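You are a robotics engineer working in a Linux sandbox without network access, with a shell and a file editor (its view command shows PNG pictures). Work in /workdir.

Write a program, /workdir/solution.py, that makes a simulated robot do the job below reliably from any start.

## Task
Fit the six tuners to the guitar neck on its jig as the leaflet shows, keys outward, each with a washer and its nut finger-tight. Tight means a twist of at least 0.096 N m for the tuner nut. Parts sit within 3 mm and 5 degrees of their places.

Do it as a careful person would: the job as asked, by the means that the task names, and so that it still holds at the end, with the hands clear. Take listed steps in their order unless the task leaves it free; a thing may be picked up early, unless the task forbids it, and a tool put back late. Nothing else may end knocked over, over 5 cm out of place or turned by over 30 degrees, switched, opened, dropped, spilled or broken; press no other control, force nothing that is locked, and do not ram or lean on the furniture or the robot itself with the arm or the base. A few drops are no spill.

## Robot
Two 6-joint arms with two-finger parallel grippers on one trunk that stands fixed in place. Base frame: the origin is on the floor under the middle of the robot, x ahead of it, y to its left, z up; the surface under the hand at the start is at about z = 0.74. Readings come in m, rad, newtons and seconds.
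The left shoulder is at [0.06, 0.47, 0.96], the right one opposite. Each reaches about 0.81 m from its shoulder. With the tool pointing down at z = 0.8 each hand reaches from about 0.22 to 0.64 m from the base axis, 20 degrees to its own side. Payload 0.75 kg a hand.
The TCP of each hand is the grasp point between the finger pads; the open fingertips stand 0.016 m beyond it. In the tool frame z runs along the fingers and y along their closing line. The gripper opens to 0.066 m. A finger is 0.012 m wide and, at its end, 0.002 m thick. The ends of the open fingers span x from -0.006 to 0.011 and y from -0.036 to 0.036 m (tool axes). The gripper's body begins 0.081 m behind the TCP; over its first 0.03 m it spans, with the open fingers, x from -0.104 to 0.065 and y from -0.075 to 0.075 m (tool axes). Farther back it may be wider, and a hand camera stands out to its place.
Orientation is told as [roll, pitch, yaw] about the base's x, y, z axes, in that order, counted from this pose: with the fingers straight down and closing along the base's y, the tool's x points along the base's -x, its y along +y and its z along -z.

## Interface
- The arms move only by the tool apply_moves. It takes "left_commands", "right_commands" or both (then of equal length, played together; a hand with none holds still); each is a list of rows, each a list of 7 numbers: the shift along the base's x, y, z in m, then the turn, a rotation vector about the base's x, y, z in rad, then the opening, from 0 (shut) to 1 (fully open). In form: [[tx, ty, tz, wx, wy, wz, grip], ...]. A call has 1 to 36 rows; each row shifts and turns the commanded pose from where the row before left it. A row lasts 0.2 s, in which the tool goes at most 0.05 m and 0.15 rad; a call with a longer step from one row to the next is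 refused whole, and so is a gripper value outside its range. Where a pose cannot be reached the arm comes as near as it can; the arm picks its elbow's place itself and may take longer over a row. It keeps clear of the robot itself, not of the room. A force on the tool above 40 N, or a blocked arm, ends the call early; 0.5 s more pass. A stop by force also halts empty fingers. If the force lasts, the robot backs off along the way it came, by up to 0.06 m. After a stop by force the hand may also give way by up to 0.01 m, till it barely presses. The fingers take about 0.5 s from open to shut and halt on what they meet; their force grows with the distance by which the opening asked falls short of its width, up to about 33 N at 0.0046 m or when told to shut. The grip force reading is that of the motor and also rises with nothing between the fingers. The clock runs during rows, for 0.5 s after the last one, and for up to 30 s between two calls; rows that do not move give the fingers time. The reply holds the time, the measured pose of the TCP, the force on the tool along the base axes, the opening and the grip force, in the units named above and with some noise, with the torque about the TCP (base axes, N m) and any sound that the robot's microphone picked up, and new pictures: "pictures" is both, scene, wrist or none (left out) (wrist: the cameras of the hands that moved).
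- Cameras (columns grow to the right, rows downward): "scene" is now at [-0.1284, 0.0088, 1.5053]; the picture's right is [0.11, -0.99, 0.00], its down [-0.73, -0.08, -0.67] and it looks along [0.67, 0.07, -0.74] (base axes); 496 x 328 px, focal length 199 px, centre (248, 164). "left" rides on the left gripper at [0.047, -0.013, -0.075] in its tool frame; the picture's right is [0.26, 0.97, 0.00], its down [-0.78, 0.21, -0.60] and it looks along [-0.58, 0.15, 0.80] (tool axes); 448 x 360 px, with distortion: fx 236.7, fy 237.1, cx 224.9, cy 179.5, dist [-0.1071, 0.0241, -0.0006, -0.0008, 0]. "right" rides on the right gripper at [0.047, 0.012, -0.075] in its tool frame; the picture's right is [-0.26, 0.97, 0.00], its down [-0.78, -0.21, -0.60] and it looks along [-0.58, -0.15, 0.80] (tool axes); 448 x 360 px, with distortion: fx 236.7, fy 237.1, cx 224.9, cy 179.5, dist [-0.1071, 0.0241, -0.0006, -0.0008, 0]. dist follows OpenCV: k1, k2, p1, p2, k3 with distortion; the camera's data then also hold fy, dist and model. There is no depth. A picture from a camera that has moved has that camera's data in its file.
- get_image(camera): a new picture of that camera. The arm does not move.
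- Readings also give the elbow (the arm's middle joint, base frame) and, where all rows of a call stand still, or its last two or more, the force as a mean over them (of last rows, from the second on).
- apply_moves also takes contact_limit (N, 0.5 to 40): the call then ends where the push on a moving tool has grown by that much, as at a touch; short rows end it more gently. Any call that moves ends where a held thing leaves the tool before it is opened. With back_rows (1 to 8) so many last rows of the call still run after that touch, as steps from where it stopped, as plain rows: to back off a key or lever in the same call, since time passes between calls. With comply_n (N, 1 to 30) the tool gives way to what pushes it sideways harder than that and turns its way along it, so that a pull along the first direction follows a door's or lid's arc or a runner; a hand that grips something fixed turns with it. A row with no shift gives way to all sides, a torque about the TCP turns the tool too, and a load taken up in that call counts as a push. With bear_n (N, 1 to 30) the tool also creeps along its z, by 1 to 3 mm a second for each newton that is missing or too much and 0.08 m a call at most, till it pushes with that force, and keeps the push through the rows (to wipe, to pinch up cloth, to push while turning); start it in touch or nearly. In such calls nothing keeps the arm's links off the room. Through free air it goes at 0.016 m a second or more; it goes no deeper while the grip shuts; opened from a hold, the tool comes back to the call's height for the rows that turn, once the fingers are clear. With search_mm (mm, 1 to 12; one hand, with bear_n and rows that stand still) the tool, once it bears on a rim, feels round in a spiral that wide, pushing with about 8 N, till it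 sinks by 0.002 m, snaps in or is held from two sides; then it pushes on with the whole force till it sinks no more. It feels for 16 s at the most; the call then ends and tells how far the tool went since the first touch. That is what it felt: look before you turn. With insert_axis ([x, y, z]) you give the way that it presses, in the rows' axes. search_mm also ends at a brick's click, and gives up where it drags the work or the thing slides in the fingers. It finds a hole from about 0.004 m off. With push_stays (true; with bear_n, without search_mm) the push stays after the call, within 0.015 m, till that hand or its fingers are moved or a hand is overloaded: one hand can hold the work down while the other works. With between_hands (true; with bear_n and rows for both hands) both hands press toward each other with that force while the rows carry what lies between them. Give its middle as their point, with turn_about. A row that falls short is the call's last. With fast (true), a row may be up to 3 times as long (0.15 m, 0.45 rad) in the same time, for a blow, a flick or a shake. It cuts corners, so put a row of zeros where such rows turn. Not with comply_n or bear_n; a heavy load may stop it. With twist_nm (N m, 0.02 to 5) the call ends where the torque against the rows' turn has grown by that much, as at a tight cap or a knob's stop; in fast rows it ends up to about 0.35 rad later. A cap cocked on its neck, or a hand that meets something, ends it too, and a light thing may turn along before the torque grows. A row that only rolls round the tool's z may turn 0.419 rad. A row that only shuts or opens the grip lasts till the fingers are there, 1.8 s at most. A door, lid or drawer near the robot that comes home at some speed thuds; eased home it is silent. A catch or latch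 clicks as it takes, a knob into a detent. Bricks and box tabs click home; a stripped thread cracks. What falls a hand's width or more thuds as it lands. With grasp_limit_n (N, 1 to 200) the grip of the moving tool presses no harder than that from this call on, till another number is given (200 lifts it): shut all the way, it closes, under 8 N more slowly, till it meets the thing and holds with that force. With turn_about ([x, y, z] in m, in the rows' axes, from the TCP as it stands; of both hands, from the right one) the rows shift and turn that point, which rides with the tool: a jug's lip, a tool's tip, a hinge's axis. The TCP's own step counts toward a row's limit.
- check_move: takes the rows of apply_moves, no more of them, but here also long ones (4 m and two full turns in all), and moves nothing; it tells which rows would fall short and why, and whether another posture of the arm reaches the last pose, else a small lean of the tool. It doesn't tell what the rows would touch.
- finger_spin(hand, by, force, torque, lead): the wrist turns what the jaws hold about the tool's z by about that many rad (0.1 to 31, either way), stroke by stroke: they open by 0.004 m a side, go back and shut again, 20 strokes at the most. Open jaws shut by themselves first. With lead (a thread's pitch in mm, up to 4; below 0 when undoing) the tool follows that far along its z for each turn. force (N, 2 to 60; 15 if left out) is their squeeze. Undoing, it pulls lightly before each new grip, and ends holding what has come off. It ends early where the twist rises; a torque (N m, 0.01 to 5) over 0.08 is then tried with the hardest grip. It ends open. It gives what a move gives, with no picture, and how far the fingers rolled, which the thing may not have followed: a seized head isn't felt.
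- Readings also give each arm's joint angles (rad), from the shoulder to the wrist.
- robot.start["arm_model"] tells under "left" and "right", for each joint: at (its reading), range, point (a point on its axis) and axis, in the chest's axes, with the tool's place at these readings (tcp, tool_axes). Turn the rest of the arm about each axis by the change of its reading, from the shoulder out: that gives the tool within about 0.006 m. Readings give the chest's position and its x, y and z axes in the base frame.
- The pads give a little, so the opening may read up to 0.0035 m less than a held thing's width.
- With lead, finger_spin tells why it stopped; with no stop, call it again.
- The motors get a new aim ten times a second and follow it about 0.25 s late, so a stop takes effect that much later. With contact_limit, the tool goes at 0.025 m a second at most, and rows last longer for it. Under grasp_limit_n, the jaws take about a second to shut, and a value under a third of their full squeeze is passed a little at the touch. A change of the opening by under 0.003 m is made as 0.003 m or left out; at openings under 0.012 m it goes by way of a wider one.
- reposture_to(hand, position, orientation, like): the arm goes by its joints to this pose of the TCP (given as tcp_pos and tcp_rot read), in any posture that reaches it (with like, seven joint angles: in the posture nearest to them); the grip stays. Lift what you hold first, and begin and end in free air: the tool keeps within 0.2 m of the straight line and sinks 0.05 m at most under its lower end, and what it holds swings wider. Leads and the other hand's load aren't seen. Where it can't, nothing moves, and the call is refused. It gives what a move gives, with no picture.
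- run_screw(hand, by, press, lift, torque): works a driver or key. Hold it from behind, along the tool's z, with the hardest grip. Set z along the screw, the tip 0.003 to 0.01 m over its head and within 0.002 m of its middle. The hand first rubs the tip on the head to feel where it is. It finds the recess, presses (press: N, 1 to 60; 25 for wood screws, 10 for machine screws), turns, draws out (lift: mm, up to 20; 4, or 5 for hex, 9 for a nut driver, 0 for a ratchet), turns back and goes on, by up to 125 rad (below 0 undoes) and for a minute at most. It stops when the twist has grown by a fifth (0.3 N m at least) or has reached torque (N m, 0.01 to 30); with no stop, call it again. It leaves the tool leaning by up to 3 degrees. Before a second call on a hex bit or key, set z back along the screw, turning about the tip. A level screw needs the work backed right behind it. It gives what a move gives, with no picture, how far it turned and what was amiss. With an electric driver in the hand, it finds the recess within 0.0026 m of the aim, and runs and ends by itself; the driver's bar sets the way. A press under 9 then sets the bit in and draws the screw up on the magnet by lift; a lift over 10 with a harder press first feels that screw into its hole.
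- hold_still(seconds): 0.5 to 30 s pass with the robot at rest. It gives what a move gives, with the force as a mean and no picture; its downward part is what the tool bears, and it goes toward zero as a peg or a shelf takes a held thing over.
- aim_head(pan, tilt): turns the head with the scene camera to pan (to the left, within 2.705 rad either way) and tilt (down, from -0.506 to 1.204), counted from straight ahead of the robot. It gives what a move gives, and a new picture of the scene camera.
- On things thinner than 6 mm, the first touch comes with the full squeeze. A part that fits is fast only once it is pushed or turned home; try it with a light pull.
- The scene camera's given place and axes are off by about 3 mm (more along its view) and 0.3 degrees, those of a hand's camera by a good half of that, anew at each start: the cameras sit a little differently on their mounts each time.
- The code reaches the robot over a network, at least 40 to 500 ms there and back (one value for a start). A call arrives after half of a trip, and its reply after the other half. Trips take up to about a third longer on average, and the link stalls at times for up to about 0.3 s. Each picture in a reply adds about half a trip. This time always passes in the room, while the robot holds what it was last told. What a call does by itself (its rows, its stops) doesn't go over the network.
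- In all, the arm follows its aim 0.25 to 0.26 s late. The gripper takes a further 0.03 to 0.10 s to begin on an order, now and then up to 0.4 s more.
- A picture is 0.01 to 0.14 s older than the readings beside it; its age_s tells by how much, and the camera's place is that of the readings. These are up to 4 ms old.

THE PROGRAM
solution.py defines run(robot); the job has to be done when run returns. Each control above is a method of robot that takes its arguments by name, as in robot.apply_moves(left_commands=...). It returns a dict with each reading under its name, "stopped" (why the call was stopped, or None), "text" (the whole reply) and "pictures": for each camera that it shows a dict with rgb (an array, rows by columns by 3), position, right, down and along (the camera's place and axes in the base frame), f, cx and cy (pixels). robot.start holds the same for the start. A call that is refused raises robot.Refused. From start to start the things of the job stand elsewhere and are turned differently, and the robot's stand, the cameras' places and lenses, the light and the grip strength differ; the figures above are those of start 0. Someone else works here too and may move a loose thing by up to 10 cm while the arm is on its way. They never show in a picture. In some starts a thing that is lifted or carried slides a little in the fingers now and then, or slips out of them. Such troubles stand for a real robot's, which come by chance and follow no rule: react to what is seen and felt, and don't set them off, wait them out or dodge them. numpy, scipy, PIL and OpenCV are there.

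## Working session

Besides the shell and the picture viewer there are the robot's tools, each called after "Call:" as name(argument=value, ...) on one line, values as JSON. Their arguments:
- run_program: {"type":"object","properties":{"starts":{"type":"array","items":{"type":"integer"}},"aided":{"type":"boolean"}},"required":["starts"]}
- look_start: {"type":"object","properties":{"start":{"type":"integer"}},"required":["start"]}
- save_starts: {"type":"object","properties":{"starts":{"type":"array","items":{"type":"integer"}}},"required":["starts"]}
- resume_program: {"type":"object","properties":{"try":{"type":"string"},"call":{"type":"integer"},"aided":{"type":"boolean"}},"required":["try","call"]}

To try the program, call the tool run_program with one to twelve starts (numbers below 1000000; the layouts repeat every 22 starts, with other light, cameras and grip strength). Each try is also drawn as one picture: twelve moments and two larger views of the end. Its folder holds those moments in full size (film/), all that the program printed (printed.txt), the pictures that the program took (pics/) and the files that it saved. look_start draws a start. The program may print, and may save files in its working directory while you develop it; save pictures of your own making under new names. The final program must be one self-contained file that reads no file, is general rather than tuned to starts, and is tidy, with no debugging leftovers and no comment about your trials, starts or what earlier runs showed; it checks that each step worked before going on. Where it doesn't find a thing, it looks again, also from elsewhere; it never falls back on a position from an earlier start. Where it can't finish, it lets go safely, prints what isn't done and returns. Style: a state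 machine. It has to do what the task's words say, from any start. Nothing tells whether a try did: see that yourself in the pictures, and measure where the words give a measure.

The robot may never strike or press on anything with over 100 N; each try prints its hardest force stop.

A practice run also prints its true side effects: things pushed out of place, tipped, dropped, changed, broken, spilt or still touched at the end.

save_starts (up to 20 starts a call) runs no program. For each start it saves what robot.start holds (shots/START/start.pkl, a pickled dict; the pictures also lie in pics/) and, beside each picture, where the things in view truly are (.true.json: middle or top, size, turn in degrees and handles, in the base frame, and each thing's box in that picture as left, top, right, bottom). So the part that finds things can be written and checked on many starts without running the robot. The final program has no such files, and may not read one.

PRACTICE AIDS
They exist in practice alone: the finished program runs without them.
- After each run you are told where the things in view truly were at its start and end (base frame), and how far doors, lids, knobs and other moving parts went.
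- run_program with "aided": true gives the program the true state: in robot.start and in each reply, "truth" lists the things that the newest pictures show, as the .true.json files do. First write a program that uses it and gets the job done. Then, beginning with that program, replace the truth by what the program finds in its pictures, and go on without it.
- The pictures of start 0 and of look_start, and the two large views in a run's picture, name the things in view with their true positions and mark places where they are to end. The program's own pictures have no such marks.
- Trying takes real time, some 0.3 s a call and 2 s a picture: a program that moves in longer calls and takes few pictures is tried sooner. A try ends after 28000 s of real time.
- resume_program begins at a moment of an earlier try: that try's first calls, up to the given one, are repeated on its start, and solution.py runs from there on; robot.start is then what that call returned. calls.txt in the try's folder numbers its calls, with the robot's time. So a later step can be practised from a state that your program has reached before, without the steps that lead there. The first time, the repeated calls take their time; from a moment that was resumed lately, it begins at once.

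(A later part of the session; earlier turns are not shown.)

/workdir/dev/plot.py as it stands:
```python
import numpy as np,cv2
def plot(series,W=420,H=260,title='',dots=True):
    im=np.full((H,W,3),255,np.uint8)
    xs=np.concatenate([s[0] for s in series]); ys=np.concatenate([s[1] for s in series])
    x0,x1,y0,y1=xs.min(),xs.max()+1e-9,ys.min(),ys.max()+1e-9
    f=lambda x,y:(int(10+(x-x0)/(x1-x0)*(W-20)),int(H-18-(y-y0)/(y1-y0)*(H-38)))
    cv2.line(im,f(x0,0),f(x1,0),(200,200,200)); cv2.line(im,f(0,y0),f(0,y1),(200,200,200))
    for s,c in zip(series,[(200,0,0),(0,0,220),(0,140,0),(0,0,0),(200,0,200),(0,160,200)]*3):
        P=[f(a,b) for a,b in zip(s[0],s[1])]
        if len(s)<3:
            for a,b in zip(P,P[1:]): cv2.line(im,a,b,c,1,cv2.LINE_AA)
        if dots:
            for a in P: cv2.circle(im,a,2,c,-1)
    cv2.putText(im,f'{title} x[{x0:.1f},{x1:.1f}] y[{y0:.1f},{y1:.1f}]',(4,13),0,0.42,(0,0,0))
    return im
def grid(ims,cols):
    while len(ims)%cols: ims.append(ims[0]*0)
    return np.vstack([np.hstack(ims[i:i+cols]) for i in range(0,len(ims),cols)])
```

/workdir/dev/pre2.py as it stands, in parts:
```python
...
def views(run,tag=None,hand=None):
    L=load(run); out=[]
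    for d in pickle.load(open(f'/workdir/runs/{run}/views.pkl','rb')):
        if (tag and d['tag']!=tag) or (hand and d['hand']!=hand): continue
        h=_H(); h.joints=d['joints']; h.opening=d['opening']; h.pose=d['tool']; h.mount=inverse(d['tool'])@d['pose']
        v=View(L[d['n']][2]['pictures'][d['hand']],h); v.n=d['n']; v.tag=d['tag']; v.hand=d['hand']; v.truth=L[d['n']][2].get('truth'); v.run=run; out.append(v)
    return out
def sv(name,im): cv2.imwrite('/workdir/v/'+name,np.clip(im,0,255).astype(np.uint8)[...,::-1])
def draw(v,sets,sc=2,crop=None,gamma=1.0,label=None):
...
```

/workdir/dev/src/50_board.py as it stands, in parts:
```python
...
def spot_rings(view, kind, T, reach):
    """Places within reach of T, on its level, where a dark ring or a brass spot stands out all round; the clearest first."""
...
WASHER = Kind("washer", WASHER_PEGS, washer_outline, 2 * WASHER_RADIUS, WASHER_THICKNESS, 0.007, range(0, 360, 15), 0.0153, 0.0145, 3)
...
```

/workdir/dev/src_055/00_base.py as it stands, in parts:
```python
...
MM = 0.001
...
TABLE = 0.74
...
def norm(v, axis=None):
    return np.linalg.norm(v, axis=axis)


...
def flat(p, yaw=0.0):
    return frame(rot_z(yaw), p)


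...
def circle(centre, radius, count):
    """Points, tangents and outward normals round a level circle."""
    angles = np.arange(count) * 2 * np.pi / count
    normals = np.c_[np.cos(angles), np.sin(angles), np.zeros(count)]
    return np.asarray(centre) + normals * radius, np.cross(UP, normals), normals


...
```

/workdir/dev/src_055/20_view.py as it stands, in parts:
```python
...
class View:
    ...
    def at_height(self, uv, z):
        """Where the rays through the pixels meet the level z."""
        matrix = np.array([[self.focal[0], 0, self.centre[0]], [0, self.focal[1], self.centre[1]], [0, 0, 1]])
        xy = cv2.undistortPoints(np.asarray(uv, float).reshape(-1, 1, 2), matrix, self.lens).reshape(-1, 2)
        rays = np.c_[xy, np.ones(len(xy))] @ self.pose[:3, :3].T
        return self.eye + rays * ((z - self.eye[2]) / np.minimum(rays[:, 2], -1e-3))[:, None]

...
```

```bash
cd /workdir/runs; for s in 0 2 4 6; do echo "### $s"; grep -E "^(CARRIED|LANDED|MISSED|!!|TUNER|  shut|  lifted|found|loose nut|   \[|Trace|.*Error)" 056_start$s/out.txt | cut -c1-170; done
```

```text
### 0
  shut 10 [0.67 0.08 0.22] op 17.6 [([0.65, -0.269, 0.761], 0)]
  lifted [ 0.59 -0.35  8.64] op 17.6 [([0.65, -0.269, 0.769], 2)] [0.752]
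CARRIED washer 0.98 [-0.08  0.09 -0.28] [([0.474, -0.35, 0.816], 1)] op 17.6
found washer [ 480.89 -352.76  741.6 ]
LANDED washer True [ 480.   -354.17] [([0.474, -0.35, 0.741], 0)]
  shut 11 [-1.24 -1.59  3.96] op 16.6 [([0.474, -0.35, 0.741], 0)]
  lifted [-0.18  0.79  8.28] op 16.6 [([0.474, -0.35, 0.749], 1)] [0.752]
CARRIED washer 1.0 [-0.08 -0.08 -0.36] [([0.474, -0.35, 0.818], 1)] op 16.6
found washer [ 480.37 -353.18  741.6 ]
LANDED washer True [ 480.89 -352.76] [([0.474, -0.35, 0.741], 0)]
  shut 9 [-1.17 -3.32  3.93] op 16.4 [([0.474, -0.348, 0.741], 0)]
  lifted [-1.26  2.39  6.53] op 16.4 [([0.473, -0.348, 0.747], 1)] [0.752]
CARRIED washer 0.93 [ 0.8   0.15 -0.28] [([0.505, -0.382, 0.819], 1)] op 16.4
found washer [ 496.7  -389.86  741.6 ]
LANDED washer True [ 510.   -383.33] [([0.491, -0.386, 0.741], 180)]
  shut 9 [-0.98 -3.17  4.01] op 16.4 [([0.491, -0.382, 0.741], 180)]
  lifted [-0.85  2.34  8.25] op 16.4 [([0.491, -0.383, 0.749], 179)] [0.752]
CARRIED washer 0.8 [ 0.51  0.1  -0.27] [([0.493, -0.389, 0.819], 179)] op 16.4
found washer [ 497.66 -391.96  741.6 ]
LANDED washer True [ 496.7  -389.86] [([0.493, -0.389, 0.741], 180)]
  shut 10 [-0.31 -1.47  4.02] op 16.4 [([0.492, -0.388, 0.741], 180)]
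  lifted [-0.63  0.89  6.65] op 16.4 [([0.492, -0.388, 0.747], 179)] [0.752]
CARRIED washer 1.0 [ 0.45  0.08 -0.39] [([0.442, -0.38, 0.818], 179)] op 16.4
found washer [ 447.64 -383.53  741.6 ]
LANDED washer True [ 450.   -383.33] [([0.442, -0.38, 0.741], 180)]
  shut 8 [-0.24 -3.18  3.82] op 16.4 [([0.441, -0.378, 0.741], 180)]
  lifted [-0.9   2.08  7.09] op 16.2 [([0.441, -0.379, 0.748], 179)] [0.752]
CARRIED washer 0.98 [-0.12 -0.03 -0.3 ] [([0.442, -0.382, 0.817], 180)] op 16.2
found washer [ 447.66 -384.21  741.6 ]
LANDED washer True [ 447.64 -383.53] [([0.442, -0.382, 0.741], 180)]
  shut 8 [ 0.25 -3.29  3.8 ] op 16.4 [([0.441, -0.38, 0.741], 180)]
  lifted [-1.    2.37  7.23] op 16.4 [([0.441, -0.381, 0.748], 179)] [0.752]
CARRIED washer 0.93 [ 0.07 -0.02 -0.33] [([0.383, -0.209, 0.819], 179)] op 16.4
found washer [ 389.62 -209.81  741.6 ]
LANDED washer True [ 390.   -208.33] [([0.383, -0.208, 0.741], 180)]
  shut 27 [-2.34  0.64  3.52] op 15.5 [([0.383, -0.208, 0.741], 180)]
MISSED flat
  shut 9 [-2.53 -0.92  3.23] op 15.3 [([0.38, -0.211, 0.741], 180)]
MISSED flat
  shut 9 [-1.46 -1.15  3.46] op 15.8 [([0.38, -0.211, 0.741], 180)]
  lifted [-1.32 -0.12  7.  ] op 15.8 [([0.38, -0.211, 0.741], 180)] [0.752]
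CARRIED washer 0.05 [-1.56 -1.71  0.  ] [([0.38, -0.211, 0.741], 180)] op 15.8
found washer [ 381.91 -216.12  741.6 ]
LANDED washer True [ 389.62 -209.81] [([0.38, -0.211, 0.741], 180)]
  shut 12 [-1.01 -2.55  3.27] op 13.9 []
MISSED peg
  shut 6 [1.01 0.56 1.68] op 13.7 [([0.613, -0.372, 0.764], 1)]
  lifted [-1.11 -0.19  8.81] op 13.7 [([0.612, -0.372, 0.772], 1)] [0.752]
CARRIED nut 1.0 [-0.17  0.07  0.19] [([0.442, -0.205, 0.819], 2)] op 13.7
loose nut 0.29 [ 451.45 -210.9   746.3 ]
loose nut 0.31 [ 504.4  -226.21  758.3 ]
loose nut 0.27 [ 503.4  -284.71  758.3 ]
loose nut 0.29 [ 500.9  -292.21  758.3 ]
LANDED nut False [ 450.   -208.33] [([0.447, -0.209, 0.747], 90)]
  shut 15 [ 2.3  -0.83 -1.91] op 13.7 [([0.649, -0.338, 0.763], 0)]
  lifted [-0.14 -0.53  8.41] op 13.7 [([0.648, -0.337, 0.772], 1)] [0.752]
CARRIED nut 0.87 [ 0.99 -0.07 -0.03] [([0.654, -0.199, 0.822], 1)] op 13.7
loose nut 0.29 [ 733.56 -206.49  746.3 ]
loose nut 0.31 [ 738.25 -265.78  758.3 ]
LANDED nut False [ 660.   -208.33] [([0.728, -0.203, 0.747], 90)]
   [376] ['heard: thud']
TUNER [ 420.   -208.33] []
TUNER [ 450.   -179.17] [{'name': 'tuner', 'centre': [0.43, -0.195, 0.769], 'size': [0.022, 0.049, 0.043], 'yaw': 146.0, 'tilt': 77, 'foot_top_z': [0.74, 0.797]}]
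   [413] ['heard: thud']
TUNER [ 450. -325.] []
TUNER [ 560.57 -446.4 ] [{'name': 'tuner', 'centre': [0.604, -0.433, 0.748], 'size': [0.022, 0.049, 0.043], 'yaw': 152.0, 'tilt': 105, 'foot_top_z': [0.732, 0.764]}]
### 2
  shut 18 [-0.09 -0.08 -0.03] op 17.1 [([0.486, -0.032, 0.761], 1)]
  lifted [ 0.37 -0.27  8.26] op 17.1 [([0.486, -0.032, 0.77], 1)] []
CARRIED washer 1.0 [ 1.53 -1.05 -0.08] [([0.366, -0.12, 0.819], 1)] op 17.1
found washer [ 359.23 -121.18  741.6 ]
LANDED washer True [ 360.   -120.83] [([0.365, -0.12, 0.741], 0)]
  shut 24 [ 4.74 -1.59 -5.09] op 12.9 [([0.365, -0.12, 0.741], 0)]
MISSED flat
MISSED flat
MISSED flat
MISSED peg
MISSED peg
MISSED peg
MISSED peg
  shut 10 [ 0.76  0.17 -0.36] op 13.7 [([0.485, -0.134, 0.764], 0)]
  lifted [-0.17  0.31  7.92] op 13.7 [([0.485, -0.134, 0.772], 0)] []
CARRIED nut 0.77 [ 0.99  1.38 -0.15] [([0.64, -0.177, 0.823], 1)] op 13.7
loose nut 0.95 [ 640.15 -176.39  746.3 ]
found nut [ 639.83 -176.04  746.3 ]
LANDED nut True [ 630.   -179.17] [([0.648, -0.174, 0.743], 0)]
  shut 12 [0.31 0.85 6.15] op 13.7 [([0.647, -0.175, 0.743], 0)]
  lifted [0.3  0.54 8.9 ] op 13.7 [([0.647, -0.175, 0.752], 1)] [0.752]
CARRIED nut 0.84 [-0.52 -0.33 -0.3 ] [([0.647, -0.177, 0.82], 1)] op 13.7
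loose nut 0.82 [ 599.06 -176.47  746.3 ]
found nut [ 598.95 -176.4   746.3 ]
LANDED nut True [ 639.83 -176.04] [([0.607, -0.175, 0.743], 180)]
  shut 15 [-0.68 -0.43 -1.01] op 13.7 [([0.483, -0.101, 0.763], 0)]
  lifted [-0.43  0.12  8.55] op 13.7 [([0.483, -0.101, 0.772], 1)] []
CARRIED nut 0.79 [-0.62  1.21  0.22] [([0.306, -0.15, 0.822], 1)] op 13.7
loose nut 0.92 [ 297.63 -154.12  746.3 ]
found nut [ 297.92 -154.13  746.3 ]
LANDED nut True [ 300. -150.] [([0.305, -0.152, 0.743], 180), ([0.607, -0.175, 0.743], 180)]
  shut 11 [1.17 0.25 4.17] op 13.7 [([0.304, -0.152, 0.743], 180)]
  lifted [0.71 0.8  9.06] op 13.7 [([0.305, -0.152, 0.752], 178)] [0.752]
CARRIED nut 0.91 [ 0.11 -1.01 -0.  ] [([0.307, -0.157, 0.824], 179)] op 13.7
loose nut 0.89 [ 301.35 -158.28  746.3 ]
found nut [ 301.73 -158.28  746.3 ]
LANDED nut True [ 297.92 -154.13] [([0.308, -0.156, 0.743], 180)]
TUNER [330.   -33.33] []
TUNER [420.  -62.5] []
TUNER [330.   -33.33] []
TUNER [432.44  85.01] []
### 4
  shut 9 [ 0.3  -0.5  -0.17] op 16.2 [([0.548, -0.212, 0.763], 15)]
  lifted [0.37 0.27 6.53] op 16.2 [([0.548, -0.213, 0.77], 15)] []
CARRIED washer 0.42 [ 1.79 -0.51  0.03] [([0.355, -0.211, 0.817], 15)] op 16.2
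found washer [ 357.8  -206.33  741.6 ]
LANDED washer True [ 360.   -208.33] [([0.353, -0.209, 0.741], 180)]
  shut 10 [-1.86 -0.28  3.38] op 16.4 [([0.353, -0.208, 0.741], 180)]
  lifted [-0.69 -0.17  8.53] op 16.4 [([0.352, -0.208, 0.75], 179)] [0.752]
CARRIED washer 1.0 [ 0.69  0.45 -0.23] [([0.353, -0.21, 0.819], 179)] op 16.4
found washer [ 357.48 -207.53  741.6 ]
LANDED washer True [ 357.8  -206.33] [([0.353, -0.211, 0.741], 0)]
  shut 8 [-2.19 -1.29  3.24] op 16.4 [([0.352, -0.209, 0.741], 0)]
  lifted [-1.44 -0.06  8.34] op 16.4 [([0.352, -0.21, 0.749], 1)] [0.752]
CARRIED washer 0.98 [ 0.76  0.52 -0.2 ] [([0.504, -0.419, 0.82], 1)] op 16.4
found washer [ 510.68 -414.65  741.6 ]
LANDED washer True [ 510.  -412.5] [([0.504, -0.419, 0.741], 0)]
  shut 15 [-0.84  0.42  3.93] op 16.5 [([0.504, -0.418, 0.741], 0)]
  lifted [-0.5  -0.34  8.  ] op 16.5 [([0.504, -0.418, 0.749], 2)] [0.752]
CARRIED washer 0.86 [ 0.54 -0.07 -0.19] [([0.505, -0.418, 0.82], 0)] op 16.5
found washer [ 459.12 -375.96  741.6 ]
LANDED washer True [ 510.68 -414.65] [([0.505, -0.418, 0.741], 0)]
  shut 5 [ 0.37 -0.32  1.  ] op 17.6 [([0.548, -0.246, 0.761], 0)]
  lifted [0.06 0.39 8.07] op 17.6 [([0.548, -0.246, 0.769], 1)] []
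CARRIED washer 0.93 [ 0.29  0.08 -0.35] [([0.324, -0.267, 0.817], 1)] op 17.6
found washer [ 328.77 -264.29  741.6 ]
LANDED washer True [ 330.   -266.67] [([0.505, -0.418, 0.741], 0), ([0.324, -0.267, 0.741], 0)]
  shut 21 [-3.46 -0.81  2.16] op 13.6 [([0.323, -0.266, 0.741], 0)]
MISSED flat
  shut 24 [-6.36 -1.12  3.29] op 15.8 [([0.322, -0.264, 0.741], 0)]
  lifted [-1.1   0.49  8.4 ] op 15.8 [([0.322, -0.264, 0.741], 0)] [0.752]
CARRIED washer 0.04 [-0.69 -1.69  0.01] [([0.322, -0.264, 0.741], 0)] op 15.8
found washer [ 327.38 -261.85  741.6 ]
LANDED washer True [ 328.77 -264.29] [([0.505, -0.418, 0.741], 0), ([0.322, -0.264, 0.741], 0)]
  shut 9 [-0.19 -3.61  3.31] op 16.4 [([0.322, -0.259, 0.741], 0)]
  lifted [-1.86  2.21  8.1 ] op 16.4 [([0.323, -0.259, 0.749], 1)] [0.752]
CARRIED washer 0.98 [ 2.79  2.64 -0.23] [([0.384, -0.415, 0.816], 1)] op 16.4
found washer [ 391.45 -412.01  741.6 ]
LANDED washer True [ 390.  -412.5] [([0.385, -0.415, 0.741], 0)]
  shut 11 [-2.    0.2   3.67] op 16.4 [([0.386, -0.414, 0.741], 1)]
  lifted [-0.93 -0.58  7.14] op 16.4 [([0.385, -0.415, 0.748], 0)] [0.752]
CARRIED washer 1.0 [ 1.87  0.42 -0.27] [([0.387, -0.414, 0.819], 2)] op 16.4
found washer [ 301.66 -421.82  741.6 ]
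LANDED washer True [ 391.45 -412.01] [([0.505, -0.418, 0.741], 0), ([0.387, -0.414, 0.741], 0)]
  shut 28 [-0.91 -0.04 -0.75] op 16.6 [([0.58, -0.211, 0.762], 7)]
  lifted [0.78 0.61 9.55] op 16.6 [([0.58, -0.211, 0.772], 7)] []
CARRIED washer 0.81 [ 1.4   0.46 -0.1 ] [([0.475, -0.298, 0.815], 7)] op 16.6
found washer [ 481.1  -318.87  741.6 ]
LANDED washer True [ 480.   -295.83] [([0.505, -0.418, 0.741], 0), ([0.475, -0.323, 0.741], 180), ([0.387, -0.414, 0.741], 0)]
  shut 8 [-1.85 -2.78  4.41] op 16.5 [([0.477, -0.32, 0.741], 180)]
  lifted [-0.23  1.88  8.84] op 16.5 [([0.478, -0.32, 0.75], 179)] [0.752]
CARRIED washer 0.86 [ 3.68  0.84 -0.13] [([0.48, -0.324, 0.819], 179)] op 16.5
found washer [ 485.7  -319.95  741.6 ]
LANDED washer True [ 481.1  -318.87] [([0.48, -0.324, 0.741], 180), ([0.387, -0.414, 0.741], 0)]
  shut 18 [-0.54  0.1  -0.25] op 13.7 [([0.548, -0.281, 0.764], 1)]
  lifted [0.24 0.15 7.46] op 13.7 [([0.548, -0.281, 0.771], 1)] []
CARRIED nut 0.81 [0.14 0.59 0.23] [([0.296, -0.326, 0.824], 2)] op 13.7
loose nut 0.86 [ 310.77 -300.8   746.3 ]
found nut [ 311.1  -300.61  746.3 ]
LANDED nut True [ 300. -325.] [([0.307, -0.304, 0.743], 0)]
  shut 8 [0.44 2.41 3.22] op 13.7 [([0.308, -0.305, 0.743], 0)]
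  lifted [ 1.79 -1.36  9.42] op 13.6 [([0.309, -0.304, 0.753], 0)] [0.752]
CARRIED nut 0.84 [0.25 0.09 0.26] [([0.304, -0.301, 0.823], 1)] op 13.6
loose nut 0.33 [ 378.04 -176.41  758.3 ]
loose nut 0.31 [ 304.04 -397.91  758.3 ]
loose nut 0.31 [ 285.04 -236.91  758.3 ]
LANDED nut False [ 311.1  -300.61] [([0.285, -0.274, 0.747], 90)]
  shut 7 [2.06 0.55 2.07] op 13.6 [([0.549, -0.315, 0.764], 0)]
  lifted [ 0.52 -0.24 10.78] op 13.6 [([0.55, -0.315, 0.774], 0)] [0.752]
CARRIED nut 1.0 [ 0.54 -0.08  0.25] [([0.473, -0.272, 0.817], 1)] op 13.6
loose nut 0.87 [ 447.14 -268.3   746.3 ]
found nut [ 446.98 -268.11  746.3 ]
LANDED nut True [ 480.   -266.67] [([0.285, -0.274, 0.747], 90), ([0.442, -0.272, 0.743], 0)]
  shut 8 [0.65 0.3  3.53] op 13.6 [([0.442, -0.272, 0.743], 0)]
  lifted [0.56 0.74 8.15] op 13.6 [([0.442, -0.271, 0.751], 1)] [0.752]
CARRIED nut 0.69 [ 0.07 -0.14  0.11] [([0.442, -0.272, 0.822], 0)] op 13.6
loose nut 0.91 [ 442.2  -265.42  746.3 ]
found nut [ 442.71 -265.25  746.3 ]
LANDED nut True [ 446.98 -268.11] [([0.437, -0.269, 0.743], 180)]
TUNER [ 330.   -354.17] []
TUNER [ 420.   -383.33] [{'name': 'tuner', 'centre': [0.387, -0.36, 0.751], 'size': [0.022, 0.049, 0.043], 'yaw': -75.0, 'tilt': 90, 'foot_top_z': [0.74, 0.762]}]
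TUNER [ 480.  -237.5] []
TUNER [ 471.25 -113.57] [{'name': 'tuner', 'centre': [0.469, -0.14, 0.779], 'size': [0.022, 0.049, 0.043], 'yaw': -179.0, 'tilt': 90, 'foot_top_z': [0.752, 0.805]}]
### 6
   [53] ["right hand out of reach, approached as far as the arm can: row 16 (row 16: the arm would meet the robot's body; short by 0.003 m and 0.017 rad)"]
  shut 7 [ 0.36 -0.27 -0.51] op 17.0 [([0.455, -0.08, 0.761], 3)]
  lifted [-0.57 -1.08  7.54] op 17.0 [([0.455, -0.081, 0.769], 3)] []
CARRIED washer 1.0 [ 0.21 -1.25  0.05] [([0.361, -0.093, 0.813], 3)] op 17.0
found washer [359.54 -91.45 741.6 ]
LANDED washer True [360.   -91.67] [([0.361, -0.093, 0.741], 0)]
  shut 23 [ 3.48 -1.62  1.32] op 13.5 [([0.362, -0.092, 0.741], 0)]
MISSED flat
  shut 21 [ 4.82 -0.78 -3.02] op 15.4 [([0.363, -0.09, 0.741], 0)]
MISSED flat
  shut 21 [ 5.22 -1.36 -3.4 ] op 15.7 [([0.363, -0.09, 0.741], 0)]
MISSED flat
  shut 21 [ 5.3  -1.55 -3.74] op 14.6 [([0.363, -0.09, 0.741], 0)]
MISSED peg
  shut 23 [ 5.74 -0.85 -2.16] op 14.6 [([0.363, -0.09, 0.741], 0)]
MISSED peg
  shut 27 [ 4.52 -2.01  0.03] op 14.6 [([0.363, -0.09, 0.741], 0)]
MISSED peg
   [312] apply_moves stopped: stopped in row 1 (left hand): the held thing left the tool; the commanded pose is now the measured one
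   [312] ['stopped in row 1 (left hand): the held thing left the tool; the commanded pose is now the measured one']
!! TROUBLE a part slipped out of the fingers 312
  shut 5 [ 0.69  0.21 -0.45] op 13.8 [([0.525, -0.146, 0.764], 0)]
  lifted [ 0.53 -0.33  8.39] op 13.5 [([0.526, -0.147, 0.772], 1)] [0.752]
CARRIED nut 0.69 [ 1.03 -0.14 -0.11] [([0.301, -0.241, 0.823], 1)] op 13.5
loose nut 0.92 [ 300.61 -269.52  746.3 ]
found nut [ 300.47 -269.24  746.3 ]
LANDED nut True [ 300.  -237.5] [([0.3, -0.272, 0.743], 180)]
  shut 10 [-0.78 -1.46  4.7 ] op 13.5 [([0.3, -0.271, 0.743], 180)]
  lifted [0.62 0.94 7.3 ] op 13.5 [([0.3, -0.271, 0.75], 179)] [0.752]
CARRIED nut 0.8 [ 0.59  0.16 -0.06] [([0.3, -0.271, 0.82], 180)] op 13.5
loose nut 0.88 [ 300.2  -270.28  746.3 ]
found nut [ 300.42 -270.25  746.3 ]
LANDED nut True [ 300.47 -269.24] [([0.299, -0.271, 0.743], 180)]
  shut 10 [ 0.26 -0.68  0.27] op 13.5 [([0.526, -0.179, 0.763], 0)]
  lifted [-0.07  0.31  8.35] op 13.5 [([0.526, -0.18, 0.772], 1)] [0.752]
CARRIED nut 0.62 [-2.43  0.16 -0.42] [([0.543, -0.003, 0.822], 1)] op 13.5
loose nut 0.88 [542.2    3.64 746.3 ]
found nut [542.     3.88 746.3 ]
LANDED nut True [540.    -4.17] [([0.544, 0.003, 0.743], 180)]
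  shut 14 [ 2.63 -0.98 -0.5 ] op 13.5 [([0.544, 0.002, 0.743], 179)]
  lifted [-1.38 -0.93  8.67] op 13.5 [([0.543, 0.002, 0.752], 179)] [0.752]
CARRIED nut 0.76 [ 0.86 -1.28  0.05] [] op 13.5
loose nut 0.9 [543.66   2.87 746.3 ]
found nut [543.55   2.75 746.3 ]
LANDED nut True [542.     3.88] []
TUNER [360.    -4.17] [{'name': 'tuner', 'centre': [0.392, -0.073, 0.751], 'size': [0.022, 0.049, 0.043], 'yaw': -114.0, 'tilt': 90, 'foot_top_z': [0.74, 0.762]}]
TUNER [300.   -33.33] []
TUNER [240.   -91.67] []
TUNER [344.17  80.82] []
```

```bash
cd /workdir/runs; awk '/== pick/{c++} c>=1 && c<=5' 056_start2/out.txt | cut -c1-170 | head -70; cat /workdir/dev/lg.py
```

```text
== pick 42
near 39 0.64 [-0.4   1.16 -0.5 ] [ 0.28 -0.09  0.14]
  shut 18 [-0.09 -0.08 -0.03] op 17.1 [([0.486, -0.032, 0.761], 1)]
  lifted [ 0.37 -0.27  8.26] op 17.1 [([0.486, -0.032, 0.77], 1)] []
CARRIED washer 1.0 [ 1.53 -1.05 -0.08] [([0.366, -0.12, 0.819], 1)] op 17.1
found washer [ 359.23 -121.18  741.6 ]
LANDED washer True [ 360.   -120.83] [([0.365, -0.12, 0.741], 0)]
plan washer 0 left [ 359.23 -121.18] lean 30 yaws 135 50 cost 2.04 flat 
== flatpick 77
    down 3 [ 0.91 -2.25  0.05] 2
    down 2 [ 1.03 -2.36  4.92] 2
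    down 2 [ 1.91 -2.87  6.22] 2
  shut 24 [ 4.74 -1.59 -5.09] op 12.9 [([0.365, -0.12, 0.741], 0)]
MISSED flat
MISSED flat
MISSED flat
relocate 1.0 [ 0.05  1.42 -1.67] 0.15069954537493385
plan washer 1 left [ 359.23 -121.18] lean 30 yaws 135 50 cost 1.77 flat 
== pick 117
MISSED peg
relocate 1.0 [-0.31  0.15 -1.96] 0.0064680561608634
plan washer 2 left [ 359.23 -121.18] lean 30 yaws 135 70 cost 1.80 flat 
== pick 125
MISSED peg
relocate 1.0 [ 0.41  0.17 -1.81] 0.004763289785735283
plan washer 3 left [ 359.23 -121.18] lean 30 yaws 135 210 cost 1.79 flat 
== pick 133
MISSED peg
relocate 1.0 [-0.41 -0.38 -1.75] -0.010659470466462326
plan washer 4 left [ 359.23 -121.18] lean 30 yaws 135 80 cost 1.82 flat 
== pick 141
MISSED peg
relocate 1.0 [ 0.09  0.16 -1.85] -0.00691734348494134
plan nut 5 right [ 477.2 -135.7] lean 22 yaws -120 220 cost 1.79 peg 
from pre2 import *
import sys
run,a,b=sys.argv[1],int(sys.argv[2]),int(sys.argv[3]); hand=sys.argv[4] if len(sys.argv)>4 else 'right'; name=sys.argv[5] if len(sys.argv)>5 else None
L=load(run); base=len(open(f'/workdir/runs/{run}/calls.txt').read().strip().split('\n'))-(len(L)-1)
f=lambda v,d=1:' '.join('%.*f'%(d,x) for x in v)
for i in range(a,b+1):
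    if not 0<=i-base<len(L): continue
    n,k,o=L[i-base]
    if 'time' not in o or hand+'_tcp_pos' not in o or n=='get_image': print(i,n); continue
    rows=k.get(hand+'_commands'); p=np.array(o[hand+'_tcp_pos'])
    print(i,len(rows) if rows else n,f(np.sum(rows,0)[:3]*1e3) if rows else '','| p',f(p*1e3),'r',f(np.array(o[hand+'_tcp_rot'])/DEG),'op %.1f'%(o[hand+'_opening']*1e3),'F',f(o[hand+'_ft_force'],0),'|',*['%s t%s y%s'%(f(np.array(t['centre'])*1e3,0),t['tilt'],t['yaw']) for t in o.get('truth',[]) if name and name==t['name'][-len(name):] and norm(t['centre']-p)<0.04])
```

```bash
cd /workdir/runs; for s in 9 13 15 17; do echo "### $s"; grep -E "^(LANDED nut F|LANDED washer F|MISSED|!!|TUNER|  shut|   \[|Trace|.*Error|plan)" 056_start$s/out.txt | cut -c1-150; done
```

```text
### 9
plan washer 0 right [ 532.86 -317.15] lean 12 yaws 34 200 cost 1.46 peg 
  shut 4 [-0.49  0.59  0.18] op 17.4 [([0.538, -0.315, 0.762], 9)]
plan washer 0 right [ 407.59 -331.58] lean 22 yaws 15 150 cost 1.02 flat 
   [92] apply_moves stopped: stopped in row 1 (right hand): the force on the tool passed its limit at 45 N (the readings are from after the stop); the
!! TROUBLE the hand met something 92
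plan washer 1 right [ 407.59 -331.58] lean 12 yaws 15 190 cost 0.87 flat 
   [105] apply_moves stopped: stopped in row 1 (right hand): the force on the tool passed its limit at 48 N (the readings are from after the stop); th
!! TROUBLE the hand met something 105
plan washer 2 right [ 407.59 -331.58] lean 12 yaws 15 190 cost 0.88 flat 
   [118] apply_moves stopped: stopped in row 1 (right hand): the force on the tool passed its limit at 48 N (the readings are from after the stop); th
!! TROUBLE the hand met something 118
plan washer 3 right [ 407.59 -331.58] lean 12 yaws 15 290 cost 0.84 flat 
MISSED peg
plan washer 4 right [ 407.59 -331.58] lean 12 yaws 15 170 cost 0.85 flat 
MISSED peg
plan nut 5 right [ 519.27 -384.18] lean 12 yaws -11 140 cost 1.07 peg 
  shut 13 [ 1.14 -0.43  1.1 ] op 13.6 [([0.524, -0.381, 0.764], 1)]
plan nut 5 right [ 367.96 -252.97] lean 12 yaws 54 0 cost 1.27 flat 
  shut 7 [0.4  2.07 4.21] op 13.6 [([0.374, -0.254, 0.743], 180)]
plan nut 0 right [ 525.78 -351.19] lean 12 yaws -12 200 cost 0.98 peg 
  shut 10 [-1.34 -0.49 -2.86] op 13.6 [([0.531, -0.348, 0.765], 0)]
LANDED nut False [ 450.   -266.67] [([0.473, -0.21, 0.747], 90), ([0.371, -0.253, 0.743], 180)]
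plan right [ 398.7  -424.63] lean 12 az 260 cost 0.73 seat 0 spot None
plan right [ 431.49 -342.65] lean 12 az 260 cost 0.7 seat 0 spot None
TUNER [ 450.  -237.5] [{'name': 'tuner', 'centre': [0.399, -0.229, 0.751], 'size': [0.022, 0.049, 0.043], 'yaw': -59.0, 'tilt': 90, 'foot_top_z': [0.7
plan right [ 305.23 -220.4 ] lean 12 az 260 cost 0.74 seat 0 spot None
TUNER [ 330. -150.] []
plan right [ 337.01 -355.28] lean 12 az 260 cost 0.77 seat 0 spot None
TUNER [ 413.6  -113.65] [{'name': 'tuner', 'centre': [0.383, -0.109, 0.773], 'size': [0.022, 0.049, 0.043], 'yaw': -129.0, 'tilt': 18, 'foot_top_z': [
### 13
plan washer 0 right [ 544.6  -130.89] lean -48 yaws -16 50 cost 5.62 peg 
  shut 17 [-0.59  1.02 -0.28] op 17.6 [([0.543, -0.133, 0.761], 0)]
plan washer 0 right [ 449.24 -236.46] lean 0 yaws 30 0 cost 3.89 flat 
  shut 22 [-1.53 -1.24  3.88] op 17.4 [([0.447, -0.236, 0.741], 0)]
   [122] apply_moves stopped: stopped in row 5 (right hand): the held thing left the tool; the commanded pose is now the measured one
   [122] ['stopped in row 5 (right hand): the held thing left the tool; the commanded pose is now the measured one']
!! TROUBLE a part slipped out of the fingers 122
plan washer 1 right [ 576.71 -140.68] lean -36 yaws 74 50 cost 3.93 peg 
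  shut 16 [-0.35 -0.29  0.94] op 17.6 [([0.576, -0.141, 0.761], 0)]
plan washer 1 right [ 420.96 -266.97] lean 0 yaws 30 0 cost 3.72 flat 
  shut 9 [-1.34 -1.55  4.08] op 15.2 []
MISSED flat
MISSED flat
MISSED flat
plan washer 2 right [ 420.96 -266.97] lean -41 yaws -30 40 cost 4.14 flat 
MISSED peg
plan washer 3 right [ 420.96 -266.97] lean 30 yaws 30 240 cost 1.74 flat 
MISSED peg
plan washer 4 right [ 420.96 -266.97] lean 30 yaws 30 230 cost 2.15 flat 
MISSED peg
plan nut 5 right [ 525.15 -196.82] lean 22 yaws -136 240 cost 1.62 peg 
  shut 7 [ 1.32  0.39 -1.4 ] op 13.6 [([0.522, -0.196, 0.763], 0)]
plan nut 5 right [ 509.37 -294.32] lean 22 yaws 45 190 cost 1.95 flat 
  shut 8 [-0.09  0.67  3.9 ] op 13.6 [([0.51, -0.295, 0.743], 0)]
plan nut 0 right [ 513.99 -227.46] lean -48 yaws -16 50 cost 5.09 peg 
  shut 4 [ 0.22 -0.4  -0.56] op 13.6 [([0.513, -0.228, 0.764], 0)]
plan nut 0 right [ 474.1  -120.16] lean 0 yaws 47 0 cost 3.69 flat 
  shut 19 [-0.39 -0.29  3.7 ] op 13.6 [([0.473, -0.12, 0.743], 0)]
plan left [451.39 129.2 ] lean 22 az 130 cost 1.62 seat 0 spot None
TUNER [453.11 128.35] []
plan left [345.4  -93.41] lean 30 az 100 cost 2.27 seat 0 spot None
TUNER [360.   -91.67] []
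plan left [ 367.97 -143.89] lean 38 az 120 cost 2.67 seat 0 spot None
TUNER [ 370.07 -141.44] []
plan left [359.65 -88.37] lean 30 az 120 cost 1.79 seat 0 spot None
TUNER [356.47 -85.64] []
### 15
plan washer 0 right [ 561.39 -103.82] lean -48 yaws 0 50 cost 5.68 peg 
  shut 10 [-0.93  0.19 -1.17] op 17.6 [([0.563, -0.101, 0.761], 0)]
plan washer 0 left [327.42  29.12] lean 12 yaws -60 60 cost 1.02 flat 
  shut 25 [-5.57 -0.73  3.91] op 16.6 [([0.329, 0.029, 0.74], 0)]
   [114] apply_moves stopped: stopped in row 1 (left hand): the held thing left the tool; the commanded pose is now the measured one
   [114] ['stopped in row 1 (left hand): the held thing left the tool; the commanded pose is now the measured one']
!! TROUBLE a part slipped out of the fingers 114
plan washer 1 right [ 596.08 -103.2 ] lean -36 yaws 0 50 cost 4.19 peg 
  shut 5 [-0.03  0.09  0.07] op 17.6 [([0.597, -0.101, 0.761], 3)]
plan washer 1 left [330.92  29.08] lean 0 yaws -60 0 cost 0.57 flat 
  shut 23 [-3.87  0.48  3.89] op 16.6 [([0.33, 0.031, 0.741], 0)]
plan washer 2 left [331.04  31.61] lean 12 yaws -60 160 cost 1.43 flat 
  shut 10 [-2.8  -0.58  3.  ] op 15.5 [([0.334, 0.033, 0.741], 0)]
MISSED peg
plan washer 3 left [331.04  31.61] lean -12 yaws -60 320 cost 1.06 flat 
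  shut 22 [-3.45 -0.42  3.56] op 16.6 [([0.336, 0.033, 0.741], 0)]
   [224] apply_moves stopped: stopped in row 7 (left hand): the held thing left the tool; the commanded pose is now the measured one
   [224] ['stopped in row 7 (left hand): the held thing left the tool; the commanded pose is now the measured one']
!! TROUBLE a part slipped out of the fingers 224
plan washer 4 right [ 527.09 -137.66] lean 30 yaws -90 210 cost 2.52 peg 
  shut 7 [ 0.6  -0.53 -1.32] op 17.6 [([0.529, -0.135, 0.761], 0)]
plan washer 4 right [348.8   -7.99] lean 30 yaws -60 200 cost 1.93 flat 
MISSED flat
  shut 8 [ 0.46 -2.91  3.56] op 16.6 [([0.352, -0.005, 0.741], 1)]
plan nut 5 right [ 528.94 -206.9 ] lean 22 yaws -120 210 cost 1.68 peg 
  shut 9 [-1.23  0.32  1.27] op 13.7 [([0.528, -0.204, 0.763], 1)]
plan nut 5 right [ 315.03 -101.38] lean 22 yaws 48 190 cost 1.02 flat 
  shut 9 [-0.15 -0.88  3.94] op 13.7 [([0.315, -0.101, 0.743], 180)]
plan nut 0 left [ 315.18 -102.29] lean -22 yaws -71 290 cost 1.61 flat 
  shut 23 [-4.02 -1.78 -0.07] op 13.7 []
plan nut 0 left [392.39 -61.16] lean -22 yaws -64 0 cost 1.51 flat 
  shut 25 [-4.86 -0.23  0.55] op 13.7 []
   [390] apply_moves stopped: stopped in row 5 (left hand): the held thing left the tool; the commanded pose is now the measured one
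   [390] ['stopped in row 5 (left hand): the held thing left the tool; the commanded pose is now the measured one']
!! TROUBLE a part slipped out of the fingers 390
plan left [267.2  -59.16] lean 12 az 110 cost 0.8 seat 0 spot None
TUNER [300.   -33.33] []
plan left [ 334.04 -159.07] lean 30 az 130 cost 3.01 seat 0 spot None
TUNER [330.  -62.5] [{'name': 'tuner', 'centre': [0.34, -0.059, 0.762], 'size': [0.022, 0.049, 0.043], 'yaw': 42.0, 'tilt': 6, 'foot_top_z': [0.74, 0.
plan left [304.99 -27.48] lean 12 az 110 cost 0.74 seat 0 spot None
TUNER [303.76 -29.98] [{'name': 'tuner', 'centre': [0.34, -0.059, 0.762], 'size': [0.022, 0.049, 0.043], 'yaw': 42.0, 'tilt': 6, 'foot_top_z': [0.74, 
plan left [ 401.78 -128.16] lean 30 az 130 cost 3.42 seat 0 spot None
### 17
plan washer 0 right [ 560.36 -155.01] lean -22 yaws 28 60 cost 2.04 peg 
  shut 10 [-0.45 -0.02 -1.31] op 17.7 [([0.557, -0.152, 0.761], 3)]
plan washer 0 right [ 420.15 -120.52] lean 22 yaws 45 190 cost 1.83 flat 
  shut 8 [-1.55  0.59  2.58] op 16.4 [([0.415, -0.119, 0.741], 0)]
plan washer 1 right [ 420.71 -120.71] lean 12 yaws 45 260 cost 1.19 flat 
  shut 9 [-0.5  -1.44  2.89] op 16.4 [([0.416, -0.116, 0.741], 0)]
   [105] ['heard: thud']
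plan washer 1 right [ 271.72 -207.14] lean 22 yaws 45 170 cost 1.41 flat 
  shut 9 [-0.08 -0.21  3.13] op 16.1 [([0.267, -0.206, 0.741], 0)]
plan washer 2 right [ 270.8  -206.68] lean 12 yaws 45 260 cost 1.11 flat 
  shut 8 [ 0.24 -0.35  2.99] op 16.4 [([0.268, -0.203, 0.742], 3)]
plan washer 2 right [ 391.91 -207.74] lean 22 yaws 45 170 cost 0.98 flat 
  shut 8 [0.68 1.33 2.86] op 16.1 [([0.389, -0.207, 0.741], 0)]
plan washer 3 right [ 390.65 -207.1 ] lean 12 yaws 45 270 cost 0.88 flat 
   [182] apply_moves stopped: stopped in row 1 (right hand): the held thing left the tool; the commanded pose is now the measured one
   [182] ['stopped in row 1 (right hand): the held thing left the tool; the commanded pose is now the measured one']
!! TROUBLE a part slipped out of the fingers 182
plan washer 4 right [ 390.65 -207.1 ] lean 12 yaws 45 270 cost 0.89 flat 
  shut 8 [-1.75 -0.38  2.69] op 16.4 [([0.387, -0.206, 0.741], 0)]
plan washer 4 right [ 390.67 -267.86] lean 22 yaws 30 140 cost 0.83 flat 
  shut 9 [-1.64  0.36  2.48] op 14.9 [([0.385, -0.267, 0.741], 1)]
MISSED flat
  shut 11 [-1.42  2.1   2.47] op 16.4 [([0.385, -0.269, 0.741], 0)]
plan nut 5 right [ 475.59 -199.66] lean -12 yaws 43 20 cost 1.00 peg 
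  shut 4 [1.74 0.3  1.64] op 13.6 [([0.471, -0.198, 0.763], 1)]
LANDED nut False [ 390. -150.] [([0.443, -0.167, 0.743], 180)]
plan nut 0 right [ 507.45 -209.49] lean 22 yaws -137 260 cost 1.65 peg 
  shut 8 [ 1.18  0.85 -0.45] op 13.6 [([0.503, -0.206, 0.764], 0)]
!! TROUBLE high <= 0 278
plan right [ 335.77 -244.47] lean 22 az 260 cost 1.17 seat 0 spot None
   [299] ['heard: thud']
TUNER [300.   -91.67] [{'name': 'tuner', 'centre': [0.325, -0.093, 0.764], 'size': [0.022, 0.049, 0.043], 'yaw': -116.0, 'tilt': 90, 'foot_top_z': [0.
plan right [ 293.66 -402.17] lean 22 az 260 cost 1.2 seat 0 spot None
TUNER [ 270.  -237.5] []
plan right [ 302.75 -145.53] lean 22 az 260 cost 1.36 seat 0 spot None
TUNER [ 330.   -208.33] []
plan right [ 269.81 -236.74] lean 22 az 260 cost 1.16 seat 0 spot None
TUNER [ 274.85 -234.17] []
```

```bash
cd /workdir/dev; python3 lg.py 056_start2 78 104 left washer | cut -c1-170; echo; python3 lg.py 056_start9 80 93 right washer | cut -c1-170; grep -A8 "== flatpick" ../runs/056_start9/out.txt | head -12 | cut -c1-200
```

```text
78 apply_moves  | p 307.9 523.8 963.6 r 0.9 0.1 2.2 op 30.0 F -4 -1 -2 |
79 36 46.9 -645.3 -173.0 | p 358.5 -111.9 784.1 r 0.2 29.6 136.1 op 30.0 F -5 12 4 |
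80 1 0.3 -1.0 -9.3 | p 358.7 -112.2 773.5 r 0.1 29.4 136.2 op 30.0 F -6 14 4 | 365 -120 741 t0 y-92.0
81 get_image
82 1 -2.1 -5.4 -1.0 | p 358.1 -120.4 775.6 r 0.8 31.6 136.2 op 30.0 F -0 3 4 | 365 -120 741 t0 y-92.0
83 1 -0.9 -0.4 11.3 | p 356.7 -117.7 774.2 r 0.4 30.7 136.3 op 30.0 F -1 3 -2 | 365 -120 741 t0 y-92.0
84 1 0.0 0.0 0.0 | p 356.4 -118.0 774.4 r 0.4 30.8 136.2 op 25.8 F -1 4 -2 | 365 -120 741 t0 y-92.0
85 1 5.1 6.9 -26.5 | p 355.5 -118.9 762.5 r 0.8 31.9 135.7 op 25.8 F 1 -2 2 | 365 -120 741 t0 y-92.0
86 1 0.1 1.3 -3.2 | p 355.3 -118.8 758.8 r 0.8 32.0 135.5 op 25.8 F 1 -4 3 | 365 -120 741 t0 y-92.0
87 1 1.3 -2.3 4.5 | p 354.8 -116.6 757.1 r 0.6 31.4 135.7 op 25.8 F -5 11 2 | 365 -120 741 t0 y-92.0
88 1 0.7 -0.9 2.4 | p 355.5 -116.7 758.9 r 0.6 31.2 135.7 op 25.8 F -7 15 4 | 365 -120 741 t0 y-92.0
89 1 -5.9 -3.3 -1.0 | p 356.6 -116.5 759.0 r 0.5 31.2 136.0 op 25.8 F -6 15 4 | 365 -120 741 t0 y-92.0
90 1 -0.7 -0.7 0.1 | p 356.6 -116.7 759.1 r 0.5 31.2 136.0 op 25.8 F -5 15 4 | 365 -120 741 t0 y-92.0
91 1 -0.7 -0.6 0.1 | p 356.0 -117.3 759.4 r 0.5 31.2 136.0 op 25.8 F -5 16 4 | 365 -120 741 t0 y-92.0
92 1 3.2 0.9 -3.0 | p 356.2 -118.4 756.2 r 0.5 31.2 136.0 op 25.8 F -7 16 5 | 365 -120 741 t0 y-92.0
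93 1 0.0 -0.5 -3.2 | p 356.3 -118.8 755.2 r 0.6 31.2 136.0 op 25.8 F -8 16 7 | 365 -120 741 t0 y-92.0
94 1 0.1 -0.1 -3.0 | p 356.5 -119.7 755.2 r 0.6 31.5 135.9 op 26.2 F -7 15 8 | 365 -120 741 t0 y-92.0
95 1 0.3 -1.2 4.0 | p 356.8 -120.5 755.1 r 0.7 31.4 136.1 op 25.8 F -7 18 5 | 365 -120 741 t0 y-92.0
96 1 2.7 2.6 16.4 | p 355.8 -118.4 755.6 r 0.3 30.6 135.6 op 25.8 F 5 -16 -6 | 365 -120 741 t0 y-92.0
97 1 -0.1 0.8 2.9 | p 355.2 -117.7 759.5 r 0.3 30.6 135.6 op 25.8 F 6 -17 -7 | 365 -120 741 t0 y-92.0
98 2 -2.9 -1.2 -14.5 | p 356.9 -120.1 760.9 r 0.6 31.5 135.8 op 25.8 F -1 3 3 | 365 -120 741 t0 y-92.0
99 1 0.7 -1.0 -0.5 | p 356.7 -119.8 760.1 r 0.6 31.4 135.8 op 25.8 F -5 13 3 | 365 -120 741 t0 y-92.0
100 1 0.2 -0.8 3.2 | p 356.5 -118.9 759.0 r 0.4 31.1 135.9 op 25.8 F -6 14 3 | 365 -120 741 t0 y-92.0
101 1 3.4 1.0 10.1 | p 354.8 -116.7 758.0 r 0.0 30.2 135.4 op 25.8 F -2 4 -3 | 365 -120 741 t0 y-92.0
102 1 0.3 -0.1 -3.0 | p 355.1 -117.3 758.5 r 0.1 30.3 135.4 op 25.8 F -1 2 -2 | 365 -120 741 t0 y-92.0
103 1 0.5 -0.1 2.3 | p 356.1 -118.0 760.2 r 0.2 30.4 135.4 op 25.8 F -4 9 -1 | 365 -120 741 t0 y-92.0
104 1 -3.6 0.2 -10.5 | p 357.8 -120.8 761.8 r 0.6 31.5 135.7 op 25.8 F 1 -2 2 | 365 -120 741 t0 y-92.0

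80 1 6.8 2.7 17.6 | p 460.8 -348.7 831.7 r -4.2 11.0 32.6 op 30.4 F -0 0 -4 |
81 hold_still  | p 461.4 -348.3 832.1 r -4.2 10.9 32.6 op 30.4 F 0 0 -6 |
82 5 -20.1 11.8 -4.4 | p 446.3 -337.1 838.5 r -7.1 35.1 32.5 op 66.0 F -10 -5 2 |
83 get_image
84 10 -30.2 4.9 -67.7 | p 417.3 -329.5 774.6 r -4.4 19.8 13.8 op 30.0 F 2 -0 3 |
85 get_image
86 1 7.5 7.0 -0.3 | p 422.2 -327.4 771.5 r -4.5 20.3 13.5 op 30.0 F -8 -4 3 |
87 1 0.0 0.0 0.0 | p 422.3 -326.8 771.5 r -4.4 20.4 13.5 op 24.0 F -7 -4 4 |
88 1 -3.4 -5.5 -15.3 | p 423.0 -326.7 764.1 r -4.3 19.6 13.6 op 24.0 F 5 4 14 | 453 -335 741 t180 y-177.0
89 1 -1.6 1.4 -5.6 | p 423.2 -326.6 763.8 r -4.3 19.4 13.6 op 24.0 F 3 2 20 | 453 -335 741 t180 y-177.0
90 1 -1.2 -0.1 -5.3 | p 423.4 -326.6 763.6 r -4.3 19.1 13.5 op 24.0 F 3 2 28 | 453 -335 741 t180 y-177.0
91 1 -1.8 0.8 -5.0 | p 423.8 -326.4 763.4 r -4.3 18.9 13.3 op 24.2 F 3 2 36 | 453 -335 741 t180 y-177.0
92 1 -1.6 -0.9 -4.8 | p 423.8 -326.3 764.5 r -4.3 18.8 13.3 op 24.0 F -3 -1 4 | 453 -335 741 t180 y-177.0
93 1 0.0 0.0 0.0 | p 423.4 -325.5 764.7 r -4.3 18.9 13.3 op 35.8 F -2 -1 3 | 453 -335 741 t180 y-177.0
== flatpick 83
   [92] apply_moves stopped: stopped in row 1 (right hand): the force on the tool passed its limit at 45 N (the readings are from after the stop); the commande
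!! TROUBLE the hand met something 92
relocate 1.0 [-0.08 -0.4   0.27] -0.20135765931841038
plan washer 1 right [ 407.59 -331.58] lean 12 yaws 15 190 cost 0.87 flat 
== pick 96
   [105] apply_moves stopped: stopped in row 1 (right hand): the force on the tool passed its limit at 48 N (the readings are from after the stop); the commande
!! TROUBLE the hand met something 105
relocate 1.0 [-0.04 -0.08  0.18] 0.034602697953363314
--
== flatpick 154
near 66 0.85 [ 0.16  0.91 -0.08] [ 0.18 -0.71  0.51]
```

```bash
cd /workdir/dev; grep -c set_ring_down ../runs/053*/out.txt | tr '\n' ' '; head -12 ../runs/056_start9/out.txt | cut -c1-200; cat > y5.py <<'EOF'
from pre2 import *
ims=[]
for run,ns,pts in (('056_start9',(83,85),[407.59,-331.58]),('056_start13',None,[420.96,-266.97]),('056_start4',None,[459.12,-375.96]),('056_start4',None,[301.66,-421.82])):
    p=np.r_[np.array(pts)*MM,TABLE+0.0016]
    V=[v for v in views(run) if (v.n in ns if ns else v.tag=='dropped' and any(norm(T[:2,3]-p[:2])<0.002 for T in spot_rings(v,WASHER,flat(v.at_height([v.centre],TABLE+0.0016)[0]),0.15)))][:2]
    for v in V: ims.append(cv2.resize(draw(v,[circle(p,0.012,20)[0]],1,gamma=0.6),(448,360)))
while len(ims)%3: ims.append(ims[0]*0)
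sv('a.png',np.vstack([np.hstack(ims[i:i+3]) for i in range(0,len(ims),3)]))
EOF
python3 y5.py
```

```text
../runs/053_start0/out.txt:0 ../runs/053_start11/out.txt:0 ../runs/053_start13/out.txt:0 ../runs/053_start14/out.txt:0 ../runs/053_start16/out.txt:0 ../runs/053_start17/out.txt:0 ../runs/053_start18/out.txt:0 ../runs/053_start19/out.txt:0 ../runs/053_start2/out.txt:0 ../runs/053_start3/out.txt:0 ../runs/053_start4/out.txt:0 ../runs/053_start8/out.txt:0 == find_things [0]
scores 0.7414312362670898 0.9322996735572815 0.8934195041656494 0.743186891078949
== calibrate_arms [3]
left 6 fingers 0.9464285714285714
right 5 fingers 0.9107142857142857
plate [441.18 -84.31 756.  ] -0.27121176949706516 0.6931117646994018
== survey [28]
relocate 1.0 [-6.66 -3.38 -1.08] 0.8007212585244177
relocate 0.92 [-3.78  1.08  0.63] -2.4864081416757147
board [ 562.3  -340.71  752.  ] -101.19927874147561 neck [293.22 -22.92 755.  ] -2.486408141675711
== search_tuners [32]
[(338.0, -358.0, 157), (305.0, -220.0, -170), (558.0, 40.0, -72), (572.0, -83.0, -30), (399.0, -425.0, 127), (611.0, -485.0, 164)]
```

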